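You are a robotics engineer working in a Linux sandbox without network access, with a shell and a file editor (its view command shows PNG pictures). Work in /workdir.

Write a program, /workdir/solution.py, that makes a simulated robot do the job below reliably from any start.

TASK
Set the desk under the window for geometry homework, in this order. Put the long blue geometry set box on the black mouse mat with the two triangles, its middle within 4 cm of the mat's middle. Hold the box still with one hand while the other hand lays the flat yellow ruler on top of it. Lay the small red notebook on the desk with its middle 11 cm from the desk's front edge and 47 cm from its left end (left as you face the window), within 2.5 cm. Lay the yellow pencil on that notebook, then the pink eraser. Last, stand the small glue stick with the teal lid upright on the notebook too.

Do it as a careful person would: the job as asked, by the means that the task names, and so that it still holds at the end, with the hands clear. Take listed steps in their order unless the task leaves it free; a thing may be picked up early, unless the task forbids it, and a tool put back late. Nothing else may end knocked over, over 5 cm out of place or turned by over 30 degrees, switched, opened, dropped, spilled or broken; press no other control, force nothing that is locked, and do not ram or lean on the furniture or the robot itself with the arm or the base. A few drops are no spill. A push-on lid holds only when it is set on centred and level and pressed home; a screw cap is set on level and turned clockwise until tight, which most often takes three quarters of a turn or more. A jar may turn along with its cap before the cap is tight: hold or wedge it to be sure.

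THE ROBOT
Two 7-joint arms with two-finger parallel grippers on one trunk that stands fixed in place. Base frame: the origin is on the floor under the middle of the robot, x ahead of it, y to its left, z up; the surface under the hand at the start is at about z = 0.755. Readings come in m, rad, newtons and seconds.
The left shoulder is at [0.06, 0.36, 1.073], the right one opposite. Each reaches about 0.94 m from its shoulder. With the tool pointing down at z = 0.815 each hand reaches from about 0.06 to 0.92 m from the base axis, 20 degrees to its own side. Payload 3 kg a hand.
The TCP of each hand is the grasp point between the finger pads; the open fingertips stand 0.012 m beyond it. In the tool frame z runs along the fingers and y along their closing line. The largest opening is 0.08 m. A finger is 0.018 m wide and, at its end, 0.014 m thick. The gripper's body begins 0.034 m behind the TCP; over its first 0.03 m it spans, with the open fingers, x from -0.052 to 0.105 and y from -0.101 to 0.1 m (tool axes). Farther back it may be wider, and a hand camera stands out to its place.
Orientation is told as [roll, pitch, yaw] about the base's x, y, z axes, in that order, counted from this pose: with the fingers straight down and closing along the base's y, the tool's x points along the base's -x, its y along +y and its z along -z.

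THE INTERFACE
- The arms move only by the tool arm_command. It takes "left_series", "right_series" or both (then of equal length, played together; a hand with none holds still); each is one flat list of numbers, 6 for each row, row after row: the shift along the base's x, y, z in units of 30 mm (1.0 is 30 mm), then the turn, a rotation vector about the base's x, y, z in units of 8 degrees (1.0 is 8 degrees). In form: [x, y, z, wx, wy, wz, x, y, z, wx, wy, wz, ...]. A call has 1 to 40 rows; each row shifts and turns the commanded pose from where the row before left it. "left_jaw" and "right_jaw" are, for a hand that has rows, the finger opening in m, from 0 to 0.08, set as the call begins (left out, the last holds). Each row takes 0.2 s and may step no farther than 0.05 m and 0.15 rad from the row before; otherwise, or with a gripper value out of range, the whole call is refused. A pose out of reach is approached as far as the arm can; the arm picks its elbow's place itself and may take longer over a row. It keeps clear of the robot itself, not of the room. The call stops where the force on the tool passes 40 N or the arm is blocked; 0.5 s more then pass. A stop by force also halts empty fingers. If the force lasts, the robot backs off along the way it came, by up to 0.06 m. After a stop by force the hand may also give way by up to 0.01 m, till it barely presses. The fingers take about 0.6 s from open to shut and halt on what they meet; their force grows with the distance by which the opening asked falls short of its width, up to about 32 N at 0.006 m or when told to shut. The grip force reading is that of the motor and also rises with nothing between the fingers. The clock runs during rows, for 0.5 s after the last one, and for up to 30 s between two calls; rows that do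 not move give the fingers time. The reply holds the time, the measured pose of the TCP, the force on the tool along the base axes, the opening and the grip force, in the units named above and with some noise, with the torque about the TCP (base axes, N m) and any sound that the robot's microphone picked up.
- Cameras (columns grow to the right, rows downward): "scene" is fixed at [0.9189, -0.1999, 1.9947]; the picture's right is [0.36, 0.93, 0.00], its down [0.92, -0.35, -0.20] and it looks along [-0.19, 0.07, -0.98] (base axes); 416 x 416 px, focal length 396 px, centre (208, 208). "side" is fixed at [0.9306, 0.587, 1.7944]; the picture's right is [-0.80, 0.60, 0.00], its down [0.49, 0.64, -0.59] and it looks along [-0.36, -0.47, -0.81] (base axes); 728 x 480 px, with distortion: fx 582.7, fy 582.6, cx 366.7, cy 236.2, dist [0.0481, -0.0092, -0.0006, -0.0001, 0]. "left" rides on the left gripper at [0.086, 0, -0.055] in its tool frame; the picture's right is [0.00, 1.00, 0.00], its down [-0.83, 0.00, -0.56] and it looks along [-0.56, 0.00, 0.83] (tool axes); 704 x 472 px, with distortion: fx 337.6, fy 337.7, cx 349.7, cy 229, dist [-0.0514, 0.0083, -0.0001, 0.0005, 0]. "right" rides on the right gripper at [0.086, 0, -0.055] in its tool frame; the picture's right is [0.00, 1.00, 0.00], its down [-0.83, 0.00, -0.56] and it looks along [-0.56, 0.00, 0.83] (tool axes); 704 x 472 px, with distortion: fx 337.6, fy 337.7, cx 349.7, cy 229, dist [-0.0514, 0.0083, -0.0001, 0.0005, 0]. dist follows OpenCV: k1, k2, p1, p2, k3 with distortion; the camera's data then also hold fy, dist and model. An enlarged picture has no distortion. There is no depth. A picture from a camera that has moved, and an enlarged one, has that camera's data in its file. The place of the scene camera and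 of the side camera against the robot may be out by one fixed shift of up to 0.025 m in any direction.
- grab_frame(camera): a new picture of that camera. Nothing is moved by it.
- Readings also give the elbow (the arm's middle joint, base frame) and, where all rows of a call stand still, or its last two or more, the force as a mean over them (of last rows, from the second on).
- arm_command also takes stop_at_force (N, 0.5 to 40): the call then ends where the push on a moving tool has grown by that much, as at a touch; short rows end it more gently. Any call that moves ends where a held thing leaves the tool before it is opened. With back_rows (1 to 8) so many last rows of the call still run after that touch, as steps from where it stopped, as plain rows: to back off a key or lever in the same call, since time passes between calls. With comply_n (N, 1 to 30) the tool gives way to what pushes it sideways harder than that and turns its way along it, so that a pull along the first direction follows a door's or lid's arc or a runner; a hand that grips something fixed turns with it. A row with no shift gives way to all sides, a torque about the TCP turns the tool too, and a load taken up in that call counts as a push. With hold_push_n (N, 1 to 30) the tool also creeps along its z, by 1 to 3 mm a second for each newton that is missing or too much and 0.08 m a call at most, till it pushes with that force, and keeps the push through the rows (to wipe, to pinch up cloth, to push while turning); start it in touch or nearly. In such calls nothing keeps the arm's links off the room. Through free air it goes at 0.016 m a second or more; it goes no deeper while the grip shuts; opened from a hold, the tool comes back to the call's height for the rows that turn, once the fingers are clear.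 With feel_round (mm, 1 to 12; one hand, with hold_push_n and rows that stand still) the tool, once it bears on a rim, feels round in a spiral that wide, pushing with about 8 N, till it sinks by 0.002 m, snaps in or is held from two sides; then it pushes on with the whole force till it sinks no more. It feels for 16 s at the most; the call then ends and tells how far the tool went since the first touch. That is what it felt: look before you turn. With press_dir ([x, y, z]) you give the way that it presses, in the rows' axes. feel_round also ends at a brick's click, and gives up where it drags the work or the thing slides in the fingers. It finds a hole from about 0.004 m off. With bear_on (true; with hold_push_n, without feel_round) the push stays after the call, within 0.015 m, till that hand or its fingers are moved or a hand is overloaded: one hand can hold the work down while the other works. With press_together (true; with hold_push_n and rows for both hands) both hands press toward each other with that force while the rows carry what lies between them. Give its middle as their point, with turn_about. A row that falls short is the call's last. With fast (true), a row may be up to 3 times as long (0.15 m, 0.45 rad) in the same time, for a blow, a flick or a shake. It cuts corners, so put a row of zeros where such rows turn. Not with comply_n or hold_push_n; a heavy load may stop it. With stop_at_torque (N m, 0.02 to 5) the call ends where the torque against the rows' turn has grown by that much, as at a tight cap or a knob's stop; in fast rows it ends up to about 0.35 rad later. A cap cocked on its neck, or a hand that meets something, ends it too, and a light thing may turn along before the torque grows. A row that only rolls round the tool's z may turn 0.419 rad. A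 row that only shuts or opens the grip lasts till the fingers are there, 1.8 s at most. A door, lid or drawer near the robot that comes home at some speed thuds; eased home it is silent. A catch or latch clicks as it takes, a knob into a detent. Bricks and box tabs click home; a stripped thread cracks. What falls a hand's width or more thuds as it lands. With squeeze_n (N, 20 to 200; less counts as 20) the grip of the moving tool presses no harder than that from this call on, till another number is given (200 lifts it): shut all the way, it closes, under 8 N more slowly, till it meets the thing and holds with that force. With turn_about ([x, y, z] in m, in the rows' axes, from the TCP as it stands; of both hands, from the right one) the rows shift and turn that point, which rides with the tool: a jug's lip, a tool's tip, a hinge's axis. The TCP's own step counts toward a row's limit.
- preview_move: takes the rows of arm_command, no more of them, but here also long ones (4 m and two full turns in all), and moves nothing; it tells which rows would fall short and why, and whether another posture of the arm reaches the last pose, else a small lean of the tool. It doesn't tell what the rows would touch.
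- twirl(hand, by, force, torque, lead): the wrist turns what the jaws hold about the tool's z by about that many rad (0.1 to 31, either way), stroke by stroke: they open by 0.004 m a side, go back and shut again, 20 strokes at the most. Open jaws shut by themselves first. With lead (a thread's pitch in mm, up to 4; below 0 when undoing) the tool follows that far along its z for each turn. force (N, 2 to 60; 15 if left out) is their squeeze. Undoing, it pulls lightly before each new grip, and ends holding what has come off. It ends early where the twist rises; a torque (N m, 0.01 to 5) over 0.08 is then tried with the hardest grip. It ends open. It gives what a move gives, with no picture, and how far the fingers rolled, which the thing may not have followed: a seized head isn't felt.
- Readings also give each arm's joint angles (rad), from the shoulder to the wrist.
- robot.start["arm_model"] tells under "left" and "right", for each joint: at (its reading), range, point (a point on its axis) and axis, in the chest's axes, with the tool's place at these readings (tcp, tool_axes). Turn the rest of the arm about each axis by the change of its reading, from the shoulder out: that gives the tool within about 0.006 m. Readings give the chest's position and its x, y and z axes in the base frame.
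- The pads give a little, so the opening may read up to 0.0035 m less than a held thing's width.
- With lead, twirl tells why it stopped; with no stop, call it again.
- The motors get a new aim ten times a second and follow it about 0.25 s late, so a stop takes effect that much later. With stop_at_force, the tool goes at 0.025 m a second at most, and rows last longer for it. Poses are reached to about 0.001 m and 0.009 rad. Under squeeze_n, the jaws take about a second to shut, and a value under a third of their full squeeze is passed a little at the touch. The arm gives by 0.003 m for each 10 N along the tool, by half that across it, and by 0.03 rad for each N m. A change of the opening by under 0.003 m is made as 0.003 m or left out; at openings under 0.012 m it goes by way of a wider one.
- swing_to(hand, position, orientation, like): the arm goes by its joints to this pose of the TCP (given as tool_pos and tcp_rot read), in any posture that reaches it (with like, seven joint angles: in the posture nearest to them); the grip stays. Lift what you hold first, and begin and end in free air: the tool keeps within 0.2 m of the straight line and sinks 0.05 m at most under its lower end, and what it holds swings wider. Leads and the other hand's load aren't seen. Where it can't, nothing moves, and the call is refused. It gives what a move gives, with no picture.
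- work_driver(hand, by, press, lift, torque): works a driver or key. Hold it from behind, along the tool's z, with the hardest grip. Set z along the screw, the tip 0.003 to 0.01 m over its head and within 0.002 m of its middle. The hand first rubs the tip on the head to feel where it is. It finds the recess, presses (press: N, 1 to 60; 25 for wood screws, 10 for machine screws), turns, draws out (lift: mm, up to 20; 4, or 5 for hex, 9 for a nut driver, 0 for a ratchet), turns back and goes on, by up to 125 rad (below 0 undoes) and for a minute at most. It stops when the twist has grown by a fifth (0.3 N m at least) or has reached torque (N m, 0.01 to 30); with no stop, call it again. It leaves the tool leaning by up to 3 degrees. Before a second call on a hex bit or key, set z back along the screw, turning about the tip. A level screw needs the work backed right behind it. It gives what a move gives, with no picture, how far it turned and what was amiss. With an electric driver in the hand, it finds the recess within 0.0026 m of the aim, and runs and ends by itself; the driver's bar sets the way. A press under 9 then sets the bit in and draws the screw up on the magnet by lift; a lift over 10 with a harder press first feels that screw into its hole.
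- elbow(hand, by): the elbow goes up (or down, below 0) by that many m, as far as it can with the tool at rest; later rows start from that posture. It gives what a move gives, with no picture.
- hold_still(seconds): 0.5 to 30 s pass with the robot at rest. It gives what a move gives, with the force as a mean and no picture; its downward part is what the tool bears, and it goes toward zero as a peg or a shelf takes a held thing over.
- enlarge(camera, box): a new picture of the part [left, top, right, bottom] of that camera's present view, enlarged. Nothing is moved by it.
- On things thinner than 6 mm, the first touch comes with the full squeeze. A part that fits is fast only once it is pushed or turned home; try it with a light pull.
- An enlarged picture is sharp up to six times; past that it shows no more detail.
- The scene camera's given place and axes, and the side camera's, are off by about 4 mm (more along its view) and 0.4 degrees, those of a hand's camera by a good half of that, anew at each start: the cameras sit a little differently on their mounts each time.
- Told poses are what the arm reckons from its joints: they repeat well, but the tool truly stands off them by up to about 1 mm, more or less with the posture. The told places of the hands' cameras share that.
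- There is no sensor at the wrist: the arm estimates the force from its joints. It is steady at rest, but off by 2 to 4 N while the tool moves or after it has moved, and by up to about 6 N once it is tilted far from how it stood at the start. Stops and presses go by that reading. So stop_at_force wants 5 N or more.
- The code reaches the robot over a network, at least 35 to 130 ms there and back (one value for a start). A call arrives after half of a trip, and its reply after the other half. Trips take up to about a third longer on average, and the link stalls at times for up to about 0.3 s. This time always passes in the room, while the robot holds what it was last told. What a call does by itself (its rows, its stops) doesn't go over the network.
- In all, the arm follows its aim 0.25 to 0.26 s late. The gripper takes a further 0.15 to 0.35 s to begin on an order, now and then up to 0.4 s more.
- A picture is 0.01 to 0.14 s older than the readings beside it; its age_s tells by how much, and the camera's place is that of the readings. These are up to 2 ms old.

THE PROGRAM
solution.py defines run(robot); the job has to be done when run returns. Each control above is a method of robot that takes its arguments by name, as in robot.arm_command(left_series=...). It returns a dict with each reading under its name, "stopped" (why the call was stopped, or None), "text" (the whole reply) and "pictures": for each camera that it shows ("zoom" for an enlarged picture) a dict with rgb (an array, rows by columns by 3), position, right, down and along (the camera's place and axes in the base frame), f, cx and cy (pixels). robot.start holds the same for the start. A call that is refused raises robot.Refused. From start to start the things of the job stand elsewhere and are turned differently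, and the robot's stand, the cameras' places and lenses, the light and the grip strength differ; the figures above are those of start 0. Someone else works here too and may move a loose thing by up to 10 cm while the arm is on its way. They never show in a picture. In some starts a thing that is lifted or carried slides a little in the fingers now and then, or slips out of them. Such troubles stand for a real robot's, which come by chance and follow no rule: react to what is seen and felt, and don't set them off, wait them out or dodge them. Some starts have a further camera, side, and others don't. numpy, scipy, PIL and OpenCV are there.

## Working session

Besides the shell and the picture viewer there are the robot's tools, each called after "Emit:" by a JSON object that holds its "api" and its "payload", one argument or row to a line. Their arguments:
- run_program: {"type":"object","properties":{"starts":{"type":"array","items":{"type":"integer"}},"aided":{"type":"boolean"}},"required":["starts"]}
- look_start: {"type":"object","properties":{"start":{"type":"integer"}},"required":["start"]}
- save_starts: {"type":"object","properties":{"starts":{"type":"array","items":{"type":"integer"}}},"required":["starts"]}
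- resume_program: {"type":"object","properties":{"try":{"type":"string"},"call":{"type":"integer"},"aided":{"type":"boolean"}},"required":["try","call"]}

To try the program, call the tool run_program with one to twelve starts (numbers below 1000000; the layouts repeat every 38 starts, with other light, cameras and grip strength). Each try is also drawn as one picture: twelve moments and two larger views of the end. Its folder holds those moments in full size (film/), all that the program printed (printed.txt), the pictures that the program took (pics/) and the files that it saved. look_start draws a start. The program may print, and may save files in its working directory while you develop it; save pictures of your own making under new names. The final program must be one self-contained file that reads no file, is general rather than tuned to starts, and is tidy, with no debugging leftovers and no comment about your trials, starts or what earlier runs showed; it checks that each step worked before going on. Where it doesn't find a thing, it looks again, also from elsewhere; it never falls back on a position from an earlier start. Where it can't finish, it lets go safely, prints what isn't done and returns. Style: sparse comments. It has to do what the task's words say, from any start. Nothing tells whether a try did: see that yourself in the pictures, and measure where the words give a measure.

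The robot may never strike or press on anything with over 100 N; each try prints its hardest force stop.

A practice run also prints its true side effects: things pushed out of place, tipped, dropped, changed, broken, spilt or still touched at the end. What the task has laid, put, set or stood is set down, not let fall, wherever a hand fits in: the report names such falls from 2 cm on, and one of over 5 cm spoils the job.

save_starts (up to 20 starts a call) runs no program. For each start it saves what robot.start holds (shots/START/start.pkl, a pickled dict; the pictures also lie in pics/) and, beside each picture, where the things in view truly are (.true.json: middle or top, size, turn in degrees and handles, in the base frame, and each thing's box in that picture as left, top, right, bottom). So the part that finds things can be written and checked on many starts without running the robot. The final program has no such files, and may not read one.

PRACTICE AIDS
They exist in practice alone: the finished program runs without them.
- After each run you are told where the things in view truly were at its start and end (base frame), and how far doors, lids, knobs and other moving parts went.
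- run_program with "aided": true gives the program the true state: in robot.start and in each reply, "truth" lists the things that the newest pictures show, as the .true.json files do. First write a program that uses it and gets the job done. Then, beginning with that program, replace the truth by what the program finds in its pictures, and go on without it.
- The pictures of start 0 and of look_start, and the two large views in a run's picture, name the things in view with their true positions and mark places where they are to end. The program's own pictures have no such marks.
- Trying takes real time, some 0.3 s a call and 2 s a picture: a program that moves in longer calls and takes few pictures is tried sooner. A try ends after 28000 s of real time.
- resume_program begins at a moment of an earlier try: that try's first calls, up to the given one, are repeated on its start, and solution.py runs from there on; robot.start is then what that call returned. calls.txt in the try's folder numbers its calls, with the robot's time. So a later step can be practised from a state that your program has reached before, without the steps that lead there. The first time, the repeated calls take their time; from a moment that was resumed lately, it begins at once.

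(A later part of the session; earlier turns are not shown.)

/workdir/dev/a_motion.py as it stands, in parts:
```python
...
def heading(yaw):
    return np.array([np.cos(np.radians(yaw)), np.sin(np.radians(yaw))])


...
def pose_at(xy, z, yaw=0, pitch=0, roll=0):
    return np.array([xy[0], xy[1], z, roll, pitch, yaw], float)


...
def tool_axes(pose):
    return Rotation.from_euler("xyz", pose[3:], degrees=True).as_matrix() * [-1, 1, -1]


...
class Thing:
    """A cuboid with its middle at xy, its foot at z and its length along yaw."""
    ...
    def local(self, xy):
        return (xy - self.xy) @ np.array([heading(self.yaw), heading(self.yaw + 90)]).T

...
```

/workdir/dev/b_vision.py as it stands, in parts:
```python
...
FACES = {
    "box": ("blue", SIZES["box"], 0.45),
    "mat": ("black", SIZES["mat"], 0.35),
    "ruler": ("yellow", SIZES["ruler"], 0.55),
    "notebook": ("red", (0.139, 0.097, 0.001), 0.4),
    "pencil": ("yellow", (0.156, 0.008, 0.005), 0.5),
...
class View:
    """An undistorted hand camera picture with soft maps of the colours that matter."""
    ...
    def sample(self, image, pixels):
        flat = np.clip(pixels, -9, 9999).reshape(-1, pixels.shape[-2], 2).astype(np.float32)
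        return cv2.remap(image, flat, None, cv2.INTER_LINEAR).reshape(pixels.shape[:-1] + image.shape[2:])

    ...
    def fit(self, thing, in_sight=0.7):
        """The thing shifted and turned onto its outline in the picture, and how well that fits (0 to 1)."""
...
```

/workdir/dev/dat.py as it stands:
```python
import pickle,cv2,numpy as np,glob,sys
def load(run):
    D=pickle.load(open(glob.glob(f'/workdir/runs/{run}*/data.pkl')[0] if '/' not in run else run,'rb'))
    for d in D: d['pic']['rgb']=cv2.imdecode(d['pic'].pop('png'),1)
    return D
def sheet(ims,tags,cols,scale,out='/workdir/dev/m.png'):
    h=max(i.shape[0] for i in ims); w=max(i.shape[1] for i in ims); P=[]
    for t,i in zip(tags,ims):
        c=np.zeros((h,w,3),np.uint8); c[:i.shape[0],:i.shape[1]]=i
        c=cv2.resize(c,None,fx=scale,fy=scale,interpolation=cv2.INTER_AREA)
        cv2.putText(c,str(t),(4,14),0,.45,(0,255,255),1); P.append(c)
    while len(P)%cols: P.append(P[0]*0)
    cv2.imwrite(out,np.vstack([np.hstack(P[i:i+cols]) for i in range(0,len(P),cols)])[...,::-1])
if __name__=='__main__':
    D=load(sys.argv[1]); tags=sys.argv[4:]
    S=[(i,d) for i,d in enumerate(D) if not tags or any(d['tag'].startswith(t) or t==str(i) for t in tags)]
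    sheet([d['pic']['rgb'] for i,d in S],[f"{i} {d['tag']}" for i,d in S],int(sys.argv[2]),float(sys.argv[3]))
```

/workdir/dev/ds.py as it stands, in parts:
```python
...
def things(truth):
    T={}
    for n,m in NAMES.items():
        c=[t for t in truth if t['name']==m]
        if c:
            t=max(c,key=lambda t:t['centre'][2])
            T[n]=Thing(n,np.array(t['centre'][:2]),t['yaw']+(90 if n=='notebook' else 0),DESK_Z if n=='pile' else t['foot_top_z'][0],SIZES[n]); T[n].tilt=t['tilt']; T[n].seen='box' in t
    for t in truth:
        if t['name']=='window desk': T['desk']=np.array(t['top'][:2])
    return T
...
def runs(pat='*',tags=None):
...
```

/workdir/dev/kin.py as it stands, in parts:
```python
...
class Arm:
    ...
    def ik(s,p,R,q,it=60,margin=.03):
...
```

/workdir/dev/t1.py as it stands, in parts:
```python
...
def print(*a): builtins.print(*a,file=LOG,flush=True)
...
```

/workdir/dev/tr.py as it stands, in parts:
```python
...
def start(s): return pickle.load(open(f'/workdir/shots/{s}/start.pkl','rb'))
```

```bash
cd /workdir/dev; python - <<'E'
import pickle
D=pickle.load(open('/workdir/runs/007_start5/data.pkl','rb'))
print(D[5]['tag'],D[5]['truth'][:3], D[5]['w'])
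E
sed -i "s/T\[n\].seen='box' in t/T[n].seen='box' in t or 'boxes' in t/" ds.py
```

```text
look_box [{'name': 'geometry set box', 'centre': [0.581, -0.314, 0.797], 'size': [0.22, 0.05, 0.085], 'yaw': -147.0, 'tilt': 0, 'foot_top_z': [0.755, 0.84]}, {'name': 'mouse mat', 'centre': [0.77, -0.07, 0.756], 'size': [0.25, 0.2, 0.003], 'yaw': -90.0, 'tilt': 0, 'foot_top_z': [0.755, 0.758]}, {'name': 'ruler', 'centre': [0.516, -0.017, 0.756], 'size': [0.16, 0.034, 0.003], 'yaw': -93.0, 'tilt': 0, 'foot_top_z': [0.755, 0.758]}] 0.0799
```

```bash
cd /workdir/dev; sed -i "s/T\[n\].seen='box' in t or 'boxes' in t/T[n].seen=True/" ds.py
export OMP_NUM_THREADS=1; (python ev.py '*' box mat ruler notebook pile > e1.txt 2>&1 &  python ev.py '*' pencil eraser glue case > e2.txt 2>&1; wait); cat e1.txt e2.txt
python - <<'E'
import cv2,numpy as np
I=[cv2.imread(f'/workdir/dev/bad_{n}.png') for n in('pencil','eraser','glue')]
cv2.imwrite('/workdir/dev/m.png',np.vstack(I))
E
```

```text
box 73 bad 18 sec 0.28
   other 53 err50/90/max [  1.5   4.7 179.6] [ 2.1  4.2 65.1] [ 0.4  1.  38.3] q [0.18 0.37 0.76] false [0.22 0.33 0.71]
   look 10 err50/90/max [1.4 2.3 2.6] [2.2 5.8 5.9] [0.2 0.9 0.9] q [0.4  0.4  0.71] false [0.23 0.28 0.28]
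   near 10 err50/90/max [ 3.8 10.8 14.1] [1.7 5.8 6.4] [0.3 0.6 0.8] q [0.24 0.37 0.67] false [0. 0. 0.]
mat 42 bad 1 sec 0.36
   other 42 err50/90/max [1.8 4.5 8.5] [1.7 4.1 5.5] [0.2 0.4 0.6] q [0.36 0.41 0.65] false [0.25 0.31 0.36]
ruler 82 bad 2 sec 0.30
   other 66 err50/90/max [ 1.5  3.8 51.9] [1.7 3.6 4.7] [0.3 0.7 1.2] q [0.3  0.78 0.94] false [0.35 0.45 0.54]
   look 8 err50/90/max [0.9 2.  2.9] [1.7 2.6 2.7] [0.4 0.8 1. ] q [0.73 0.83 0.99] false [0.49 0.49 0.5 ]
   near 8 err50/90/max [0.7 2.7 3.7] [1.9 3.6 4.8] [0.4 0.7 0.8] q [0.46 0.61 0.98] false [0. 0. 0.]
notebook 88 bad 9 sec 0.17
   other 75 err50/90/max [1.4 3.8 6.6] [1.9 3.8 6.5] [0.4 1.  1.7] q [0.41 0.63 0.83] false [0.23 0.32 0.46]
   look 6 err50/90/max [0.9 2.4 2.9] [0.9 2.9 2.9] [0.5 1.1 1.2] q [0.79 0.81 0.85] false [0.23 0.25 0.26]
   near 7 err50/90/max [3.8 4.6 4.8] [1.8 3.2 3.9] [0.7 1.  1. ] q [0.24 0.28 0.37] false [0. 0. 0.]
pile 38 bad 10 sec 0.34
   other 38 err50/90/max [2.  4.3 5.7] [ 5.  10.5 15.9] [0.5 0.9 1.5] q [0.35 0.4  0.5 ] false [0.21 0.26 0.28]
pencil 110 bad 24 sec 0.47
   other 98 err50/90/max [  9.1  13.2 235.6] [  1.7   4.  255.2] [ 0.3  0.8 25.2] q [0.42 0.64 0.8 ] false [0.42 0.53 0.91]
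   look 6 err50/90/max [ 9.2 13.1 14.6] [2.  2.5 2.8] [0.3 0.4 0.4] q [0.69 0.72 0.78] false [0.49 0.51 0.51]
   near 6 err50/90/max [ 9.  11.  11.5] [1.6 2.3 2.4] [0.2 0.6 0.8] q [0.52 0.57 0.66] false [0. 0. 0.]
eraser 89 bad 58 sec 0.25
   other 77 err50/90/max [  2.   11.5 191.3] [  1.7  75.6 280.6] [ 0.9  4.3 47.5] q [0.32 0.4  0.87] false [0.35 0.45 0.64]
   look 6 err50/90/max [1.  2.9 3.6] [1.7 3.4 4.2] [0.9 1.9 2.5] q [0.4  0.54 0.73] false [0.29 0.37 0.39]
   near 6 err50/90/max [0.3 3.7 4.4] [1.3 2.5 2.6] [0.7 1.1 1.4] q [0.53 0.57 0.67] false [0. 0. 0.]
glue 106 bad 23 sec 0.16
   other 88 err50/90/max [ 1.9  4.6 34.6] [  2.3   6.7 168.9] [0. 0. 0.] q [0.25 0.35 0.53] false [0.   0.31 0.56]
   look 9 err50/90/max [3.  5.  5.5] [2.2 5.3 6. ] [0. 0. 0.] q [0.66 0.72 0.8 ] false [0.   0.17 0.21]
   near 9 err50/90/max [2.  5.5 5.7] [2.5 4.9 5.8] [0. 0. 0.] q [0.56 0.59 0.74] false [0. 0. 0.]
case 36 bad 23 sec 0.27
   other 36 err50/90/max [ 2.5  6.4 11.1] [ 5.5  9.3 11.2] [0.6 2.  4. ] q [0.26 0.28 0.31] false [0.13 0.18 0.19]
```

View /workdir/dev/m.png

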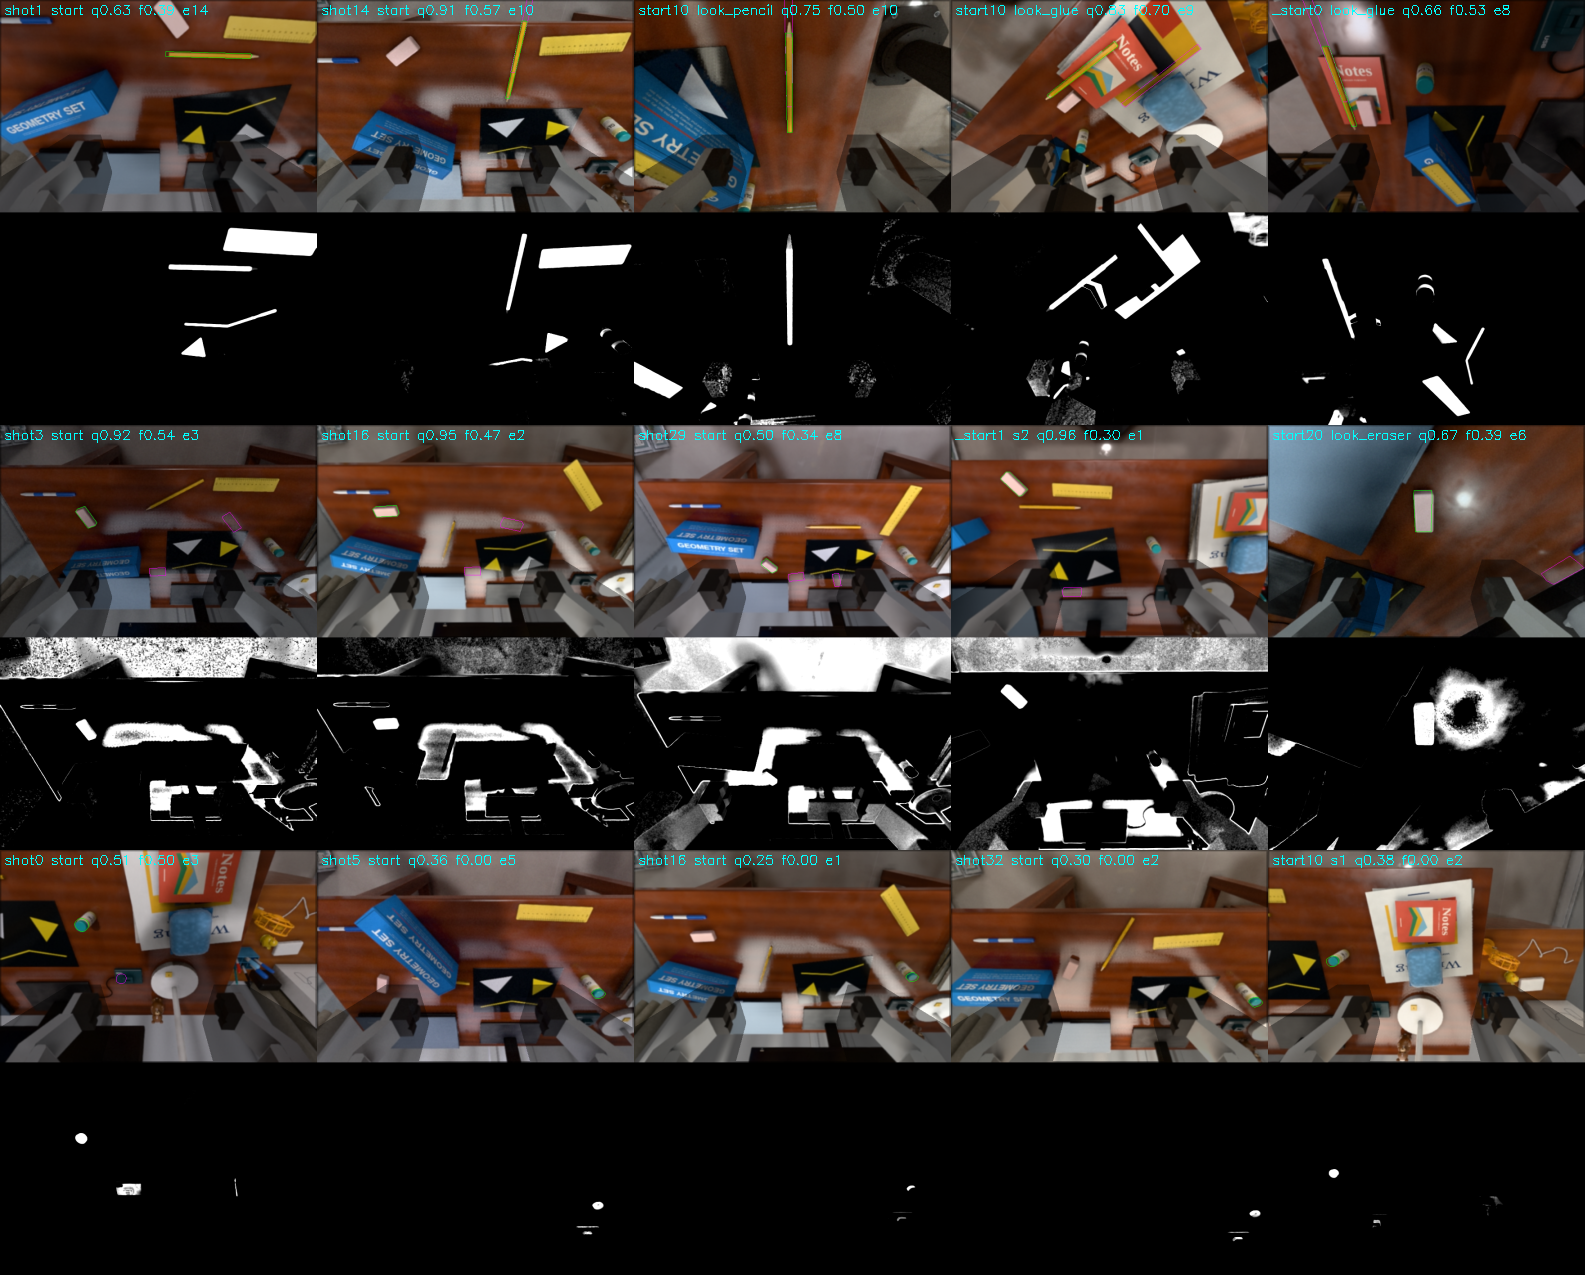

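```bash
cd /workdir/dev; python - <<'E'
import cv2,numpy as np
I=[cv2.imread(f'/workdir/dev/bad_{n}.png') for n in('box','notebook','pile')]
cv2.imwrite('/workdir/dev/m.png',np.vstack(I))
E
cat > cal.py <<'E'
exec(open('a_motion.py').read()+open('b_vision.py').read())
import ds,glob
np.set_printoptions(suppress=True,precision=1,linewidth=200)
for run in sorted(glob.glob('/workdir/runs/00[67]*')):
    D=list(ds.runs(run.split('/')[-1]))
    for hand in('left','right'):
        E=[]
        for d in D:
            n=d['tag'].split('_')[-1]
            if d['cam']==hand and d['tag'].startswith(('near','look')) and n in d['T'] and not d['T'][n].tilt:
                t=d['T'][n]; v=View(d['pic'],d['w']); f,q=v.fit(Thing(n,t.xy,t.yaw,t.z,t.size),.3)
                yaw=d['poses'][hand][5]; e=f.xy-t.xy
                E.append(f"{d['tag'][0]}{n[:3]} {e@heading(yaw)*1e3:.0f},{e@heading(yaw+90)*1e3:.0f}")
        V=[View(d['pic'],d['w']) for d in D if d['cam']==hand and d['tag'] in('s0','s1')]
        G=[np.abs(cv2.Sobel(np.log(v.rgb.mean(2)+.05),-1,1,0)) for v in V]
        g=np.minimum(*G); v=V[0]
        cx=v.centre[0]; rows=slice(320,400); us=np.arange(90,200)
        sh=np.arange(-30,30,.5); yy=np.arange(320,400)
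        def S(s,sg): return v.sample(g,np.dstack(np.broadcast_arrays(cx+s+sg*us[None,:],yy[:,None])))
        sc=[np.sqrt(S(s,1)*S(s,-1)).sum() for s in sh]; s=sh[np.argmax(sc)]
        print(run[-7:],hand,'finger shift mm %.1f'%(s/v.focal*.1*1e3),' | '.join(E))
E
python cal.py
```

```text
start10 left finger shift mm 3.1 lnot 1,3 | nnot 2,5 | lglu 6,1 | nglu 6,0 | lglu 6,2 | nglu 6,2 | lglu 4,2 | nglu 5,1 | lglu 5,2 | nglu 5,2
start10 right finger shift mm -1.2 lbox 3,-4 | nbox 10,-4 | lrul 1,-3 | nrul 1,-2 | lrul 1,-2 | nrul 1,-2 | lpen 10,-3 | npen 13,-2 | lera 1,-3 | nera 8,-2
_start0 left finger shift mm 0.3 lnot 0,1 | nnot -2,3 | lglu 3,1 | nglu 1,-0
_start0 right finger shift mm 1.5 lbox -3,-0 | nbox 5,-0 | lrul 1,-0 | nrul -2,1 | lpen 8,-0 | npen 11,0 | lera -1,-0 | nera 0,-1
_start1 left finger shift mm -0.7 lnot -1,-1 | nnot -2,3 | lglu 3,-1 | nglu 2,-1
_start1 right finger shift mm 0.3 lbox 2,0 | nbox -10,-2 | lrul 1,0 | nrul -1,-0 | lpen -7,-0 | npen -11,0 | lera -2,-0 | nera -3,-0
_start2 left finger shift mm -0.6 lnot 3,0 | nnot 4,-4 | lglu 5,0 | nglu 6,-0
_start2 right finger shift mm -0.4 lbox 1,-2 | nbox -4,-1 | lrul 0,-2 | nrul 1,-2 | lpen 9,-2 | npen 7,-2 | lera 1,-2 | nera 0,-1
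start20 left finger shift mm 1.3 lnot 3,2 | nnot 3,4 | nnot 1,4 | lglu 6,2 | nglu 6,3
start20 right finger shift mm -1.5 lbox 2,-2 | nbox 10,-2 | lrul 1,-2 | nrul 2,-3 | lpen 15,-2 | npen 15,-2 | lera 4,-4 | nera 4,-1
_start4 left finger shift mm 0.9 
_start4 right finger shift mm 1.3 lbox -1,-0 | nbox 3,0 | lbox -1,4 | nbox 3,-4 | lbox -1,6 | nbox 3,-5 | lbox -1,-6 | nbox 3,6
_start5 left finger shift mm -1.2 lnot 1,-1 | nnot -1,2 | lglu 4,0 | nglu 3,0
_start5 right finger shift mm 2.5 lbox 1,1 | nbox -2,1 | lrul -1,2 | nrul 4,5 | lrul -0,2 | lrul -1,2 | nrul -0,1 | lpen 12,2 | npen 13,2 | lera -0,1 | nera -0,3
```

View /workdir/dev/m.png

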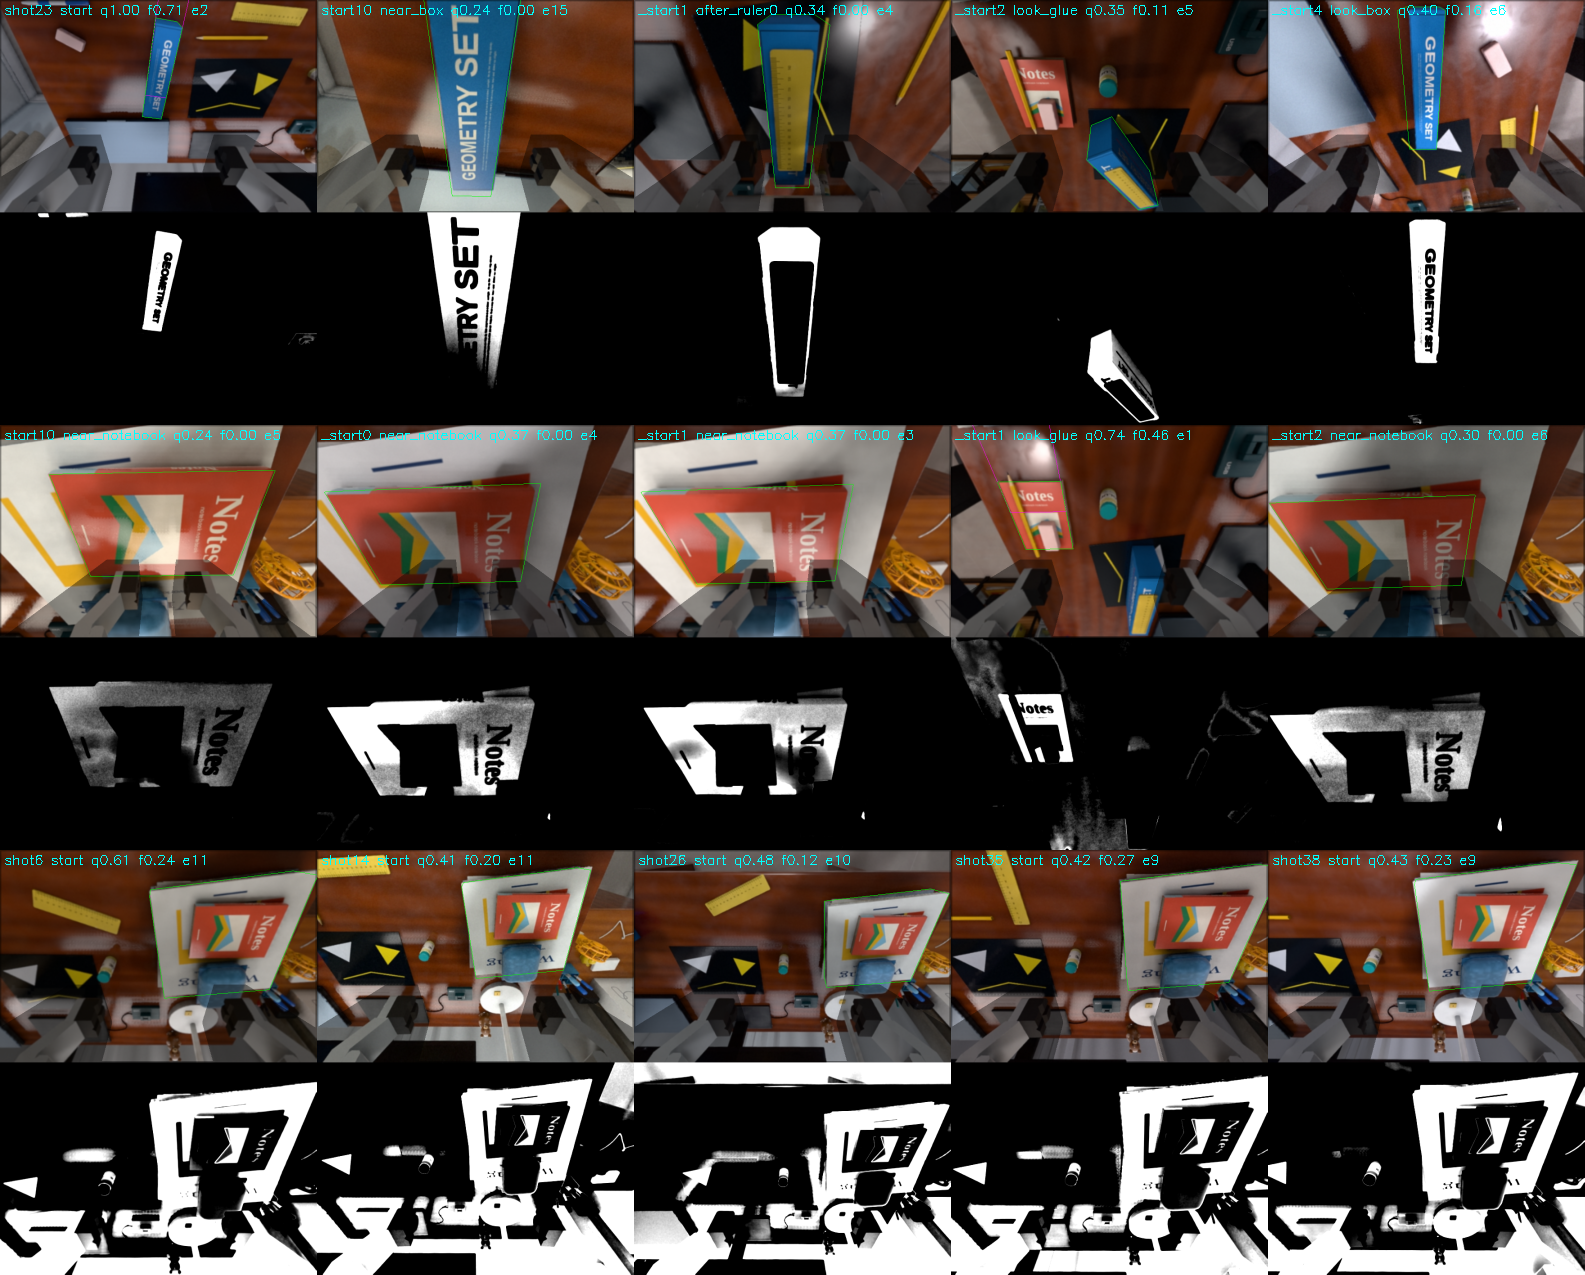

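```bash
cd /workdir/dev; cat > dim.py <<'E'
exec(open('a_motion.py').read()+open('b_vision.py').read())
import ds,glob
np.set_printoptions(suppress=True,precision=2,linewidth=200)
D=[d for d in ds.runs(tags='look|near|after|s1|over')]
for d in D: d['v']=View(d['pic'],d['w']); d.pop('pic'); d['v'].maps={k:d['v'].maps[k] for k in('teal','red','pink','white','pale blue')}; d['v'].rgb=None
def test(n,size,dz,tags):
    FACES[n]=(FACES[n][0],size,0); R=[]
    for d in D:
        if n in d['T'] and not d['T'][n].tilt and d['tag'].startswith(tags):
            t=d['T'][n]; v=d['v']; f,q=v.fit(Thing(n,t.xy,t.yaw,t.z+dz,t.size),.85)
            if q>0:
                u=t.xy-v.origin[:2]; u/=np.linalg.norm(u); R.append((q,(f.xy-t.xy)@u*1e3,*np.abs(t.local(f.xy))*1e3))
    print(n,size,dz,len(R),np.mean(R,0),np.std(R,0)[1].round(1))
for dia,h,dz in[(.026,.011,0),(.026,.006,0),(.024,.006,0),(.024,.011,0),(.024,.011,.003),(.026,.011,.003),(.026,.011,.005),(.026,.016,.005),(.023,.008,0)]: test('glue',(dia,dia,h),dz,('look_glue','near_glue','after_glue'))
for s in[(.139,.097,.001),(.137,.095,.001),(.135,.093,.001)]: test('notebook',s,0,('look_note','after','over'))
for s in[(.058,.024,.016),(.06,.026,.018),(.056,.022,.016),(.058,.024,.01)]: test('eraser',s,0,('look_era','near_era','after_era','after_glue'))
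for s in[(.244,.24,.048),(.242,.238,.001),(.242,.238,.01),(.248,.245,.02)]: test('pile',s,0,('s1','look_note','over'))
for s in[(.094,.08,.045),(.085,.1,.05),(.08,.095,.045),(.075,.09,.045)]: test('case',s,0,('s1','look_note','over'))
E
python dim.py
```

```text
glue (0.026, 0.026, 0.011) 0 22 [0.73 3.63 3.02 2.4 ] 2.2
glue (0.026, 0.026, 0.006) 0 22 [0.85 0.49 1.54 1.53] 2.0
glue (0.024, 0.024, 0.006) 0 22 [0.94 0.49 1.37 1.53] 2.0
glue (0.024, 0.024, 0.011) 0 22 [0.95 2.54 1.91 2.23] 2.3
glue (0.024, 0.024, 0.011) 0.003 22 [0.9  0.48 1.17 1.35] 1.5
glue (0.026, 0.026, 0.011) 0.003 22 [0.67 0.81 1.86 1.9 ] 2.5
glue (0.026, 0.026, 0.011) 0.005 22 [ 0.63 -0.68  2.37  1.4 ] 2.5
glue (0.026, 0.026, 0.016) 0.005 22 [0.41 3.39 3.32 2.52] 3.2
glue (0.023, 0.023, 0.008) 0 22 [0.95 1.   1.04 1.68] 1.8
notebook (0.139, 0.097, 0.001) 0 33 [0.86 0.37 1.05 1.6 ] 1.8
notebook (0.137, 0.095, 0.001) 0 33 [ 0.76 -0.02  1.48  1.93] 2.1
notebook (0.135, 0.093, 0.001) 0 33 [0.57 0.15 2.3  2.25] 2.4
eraser (0.058, 0.024, 0.016) 0 22 [0.8  1.01 1.57 1.64] 2.4
eraser (0.06, 0.026, 0.018) 0 22 [0.74 1.94 2.18 1.94] 3.2
eraser (0.056, 0.022, 0.016) 0 22 [0.61 0.87 2.03 1.94] 2.4
eraser (0.058, 0.024, 0.01) 0 22 [ 0.81 -0.64  1.38  1.43] 2.1
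pile (0.244, 0.24, 0.048) 0 19 [0.58 0.86 2.13 2.01] 2.0
pile (0.242, 0.238, 0.001) 0 19 [0.56 0.21 1.75 1.2 ] 1.6
pile (0.242, 0.238, 0.01) 0 19 [0.56 0.28 1.79 1.27] 1.7
pile (0.248, 0.245, 0.02) 0 19 [0.47 2.46 2.42 3.46] 2.0
case (0.094, 0.08, 0.045) 0 12 [ 0.41 -2.08  6.06  3.48] 2.7
case (0.085, 0.1, 0.05) 0 13 [0.32 9.3  2.29 9.1 ] 2.2
case (0.08, 0.095, 0.045) 0 13 [0.38 3.43 2.73 4.2 ] 2.8
case (0.075, 0.09, 0.045) 0 13 [ 0.42 -2.9   2.67  3.9 ] 4.2
```

```bash
cd /workdir/dev; python - <<'E'
import pickle,glob,numpy as np
for f in sorted(glob.glob('/workdir/runs/00[67]*/data.pkl')):
    D=pickle.load(open(f,'rb')); print(f[14:26])
    for d in D:
        if d['tag'] in('scoop','tilted','held_notebook','open_notebook','lower_notebook','after_notebook'):
            t=[t for t in d['truth'] if t['name']=='notebook']
            if t:
                t=t[0]; a=np.radians(t['tilt']); c=t['centre']
                print('  ',d['tag'][:6],'far y %.3f'%(c[1]+.0695*np.cos(a)-.0065*np.sin(a)),'z',c[2],'tilt',t['tilt'],'yaw',t['yaw'],'tcp',d['poses']['right'][1:4].round(3),end=';' if d['tag']=='x' else '\n')
    if 'start1/' in f: break
E
```

```text
006_start10/
   scoop far y 0.317 z 0.81 tilt 0 yaw 1.0 tcp [ 0.166  0.858 44.92 ]
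   tilted far y 0.336 z 0.81 tilt 0 yaw 0.0 tcp [ 0.255  0.911 44.691]
   held_n far y 0.336 z 0.81 tilt 0 yaw 0.0 tcp [ 0.236  0.912 44.805]
   open_n far y 0.336 z 0.81 tilt 0 yaw 0.0 tcp [6.0000e-03 8.3300e-01 4.4805e+01]
   lower_ far y 0.336 z 0.81 tilt 0 yaw 0.0 tcp [-2.2000e-02  8.4900e-01  4.4805e+01]
   lower_ far y 0.336 z 0.81 tilt 0 yaw 0.0 tcp [-3.0000e-02  8.3000e-01  4.4863e+01]
   lower_ far y 0.336 z 0.81 tilt 0 yaw 0.0 tcp [-3.4000e-02  8.1500e-01  4.1883e+01]
   lower_ far y 0.336 z 0.81 tilt 0 yaw 0.0 tcp [-3.5000e-02  8.0000e-01  3.8102e+01]
   after_ far y 0.336 z 0.81 tilt 0 yaw 0.0 tcp [ 0.     0.951 -0.115]
007_start0/d
   scoop far y 0.338 z 0.81 tilt 0 yaw 1.0 tcp [ 0.188  0.857 44.92 ]
   tilted far y 0.355 z 0.853 tilt 40 yaw 0.0 tcp [ 0.276  0.91  44.805]
   held_n far y 0.349 z 0.868 tilt 44 yaw 0.0 tcp [ 0.258  0.912 44.92 ]
   open_n far y 0.144 z 0.802 tilt 37 yaw 0.0 tcp [ 0.056  0.856 45.092]
   lower_ far y 0.147 z 0.793 tilt 28 yaw 0.0 tcp [ 0.052  0.848 45.092]
   lower_ far y 0.150 z 0.784 tilt 19 yaw 0.0 tcp [4.5000e-02 8.3000e-01 4.5092e+01]
   lower_ far y 0.154 z 0.774 tilt 11 yaw 0.0 tcp [4.100e-02 8.150e-01 4.217e+01]
   lower_ far y 0.157 z 0.762 tilt 0 yaw 0.0 tcp [ 0.039  0.8   37.873]
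   after_ far y 0.157 z 0.762 tilt 0 yaw 0.0 tcp [ 0.05   0.95  -0.115]
007_start1/d
   scoop far y 0.338 z 0.81 tilt 0 yaw 1.0 tcp [ 0.189  0.858 44.977]
   tilted far y 0.355 z 0.852 tilt 40 yaw 0.0 tcp [ 0.277  0.91  44.92 ]
   held_n far y 0.349 z 0.866 tilt 45 yaw 0.0 tcp [ 0.258  0.912 44.805]
   open_n far y 0.144 z 0.801 tilt 36 yaw 0.0 tcp [ 0.056  0.857 44.691]
   lower_ far y 0.148 z 0.793 tilt 27 yaw 1.0 tcp [ 0.053  0.847 44.805]
   lower_ far y 0.149 z 0.784 tilt 19 yaw 0.0 tcp [4.4000e-02 8.3000e-01 4.4805e+01]
   lower_ far y 0.153 z 0.774 tilt 10 yaw 0.0 tcp [4.0000e-02 8.1400e-01 4.2112e+01]
   lower_ far y 0.158 z 0.762 tilt 0 yaw 0.0 tcp [ 0.039  0.8   37.987]
   after_ far y 0.158 z 0.762 tilt 0 yaw 0.0 tcp [ 0.05   0.95  -0.286]
```

```bash
cd /workdir/dev; python - <<'E'
import pickle,numpy as np
from kin import Arm
from a_motion import *
np.set_printoptions(suppress=True,precision=2,linewidth=200)
st=pickle.load(open('/workdir/shots/0/start.pkl','rb'))
for h in('left','right'):
    m=st['arm_model'][h]; print(h,np.degrees(m['range']).round().tolist())
    A=Arm(m)
    for xy in([(.7,-.58),(.45,-.55),(.6,.15),(.4,.1),(.75,-.1)] if h=='right' else [(.55,.38),(.4,.1),(.75,.1),(.75,-.05)]):
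        out=[]
        for sg in(1,-1):
            q=A.at.copy()
            for yaw in np.arange(0,260,10)*sg:
                p=pose_at(xy,.78,yaw); q,e=A.ik(p[:3],tool_axes(p),q)
                if e>.002 or min(q[6]-A.rng[6,0],A.rng[6,1]-q[6])<.04: break
            out.append(yaw)
        print('  ',xy,out)
E
```

```text
left [[-164.0, 164.0], [-99.0, 99.0], [-164.0, 164.0], [6.0, 174.0], [-164.0, 164.0], [-33.0, 179.0], [-209.0, 119.0]]
   (0.55, 0.38) [np.int64(150), np.int64(-250)]
   (0.4, 0.1) [np.int64(90), np.int64(-250)]
   (0.75, 0.1) [np.int64(110), np.int64(-250)]
   (0.75, -0.05) [np.int64(90), np.int64(-240)]
right [[-164.0, 164.0], [-99.0, 99.0], [-164.0, 164.0], [6.0, 174.0], [-164.0, 164.0], [-33.0, 179.0], [-209.0, 119.0]]
   (0.7, -0.58) [np.int64(210), np.int64(-160)]
   (0.45, -0.55) [np.int64(220), np.int64(-190)]
   (0.6, 0.15) [np.int64(250), np.int64(-80)]
   (0.4, 0.1) [np.int64(250), np.int64(-60)]
   (0.75, -0.1) [np.int64(250), np.int64(-110)]
```

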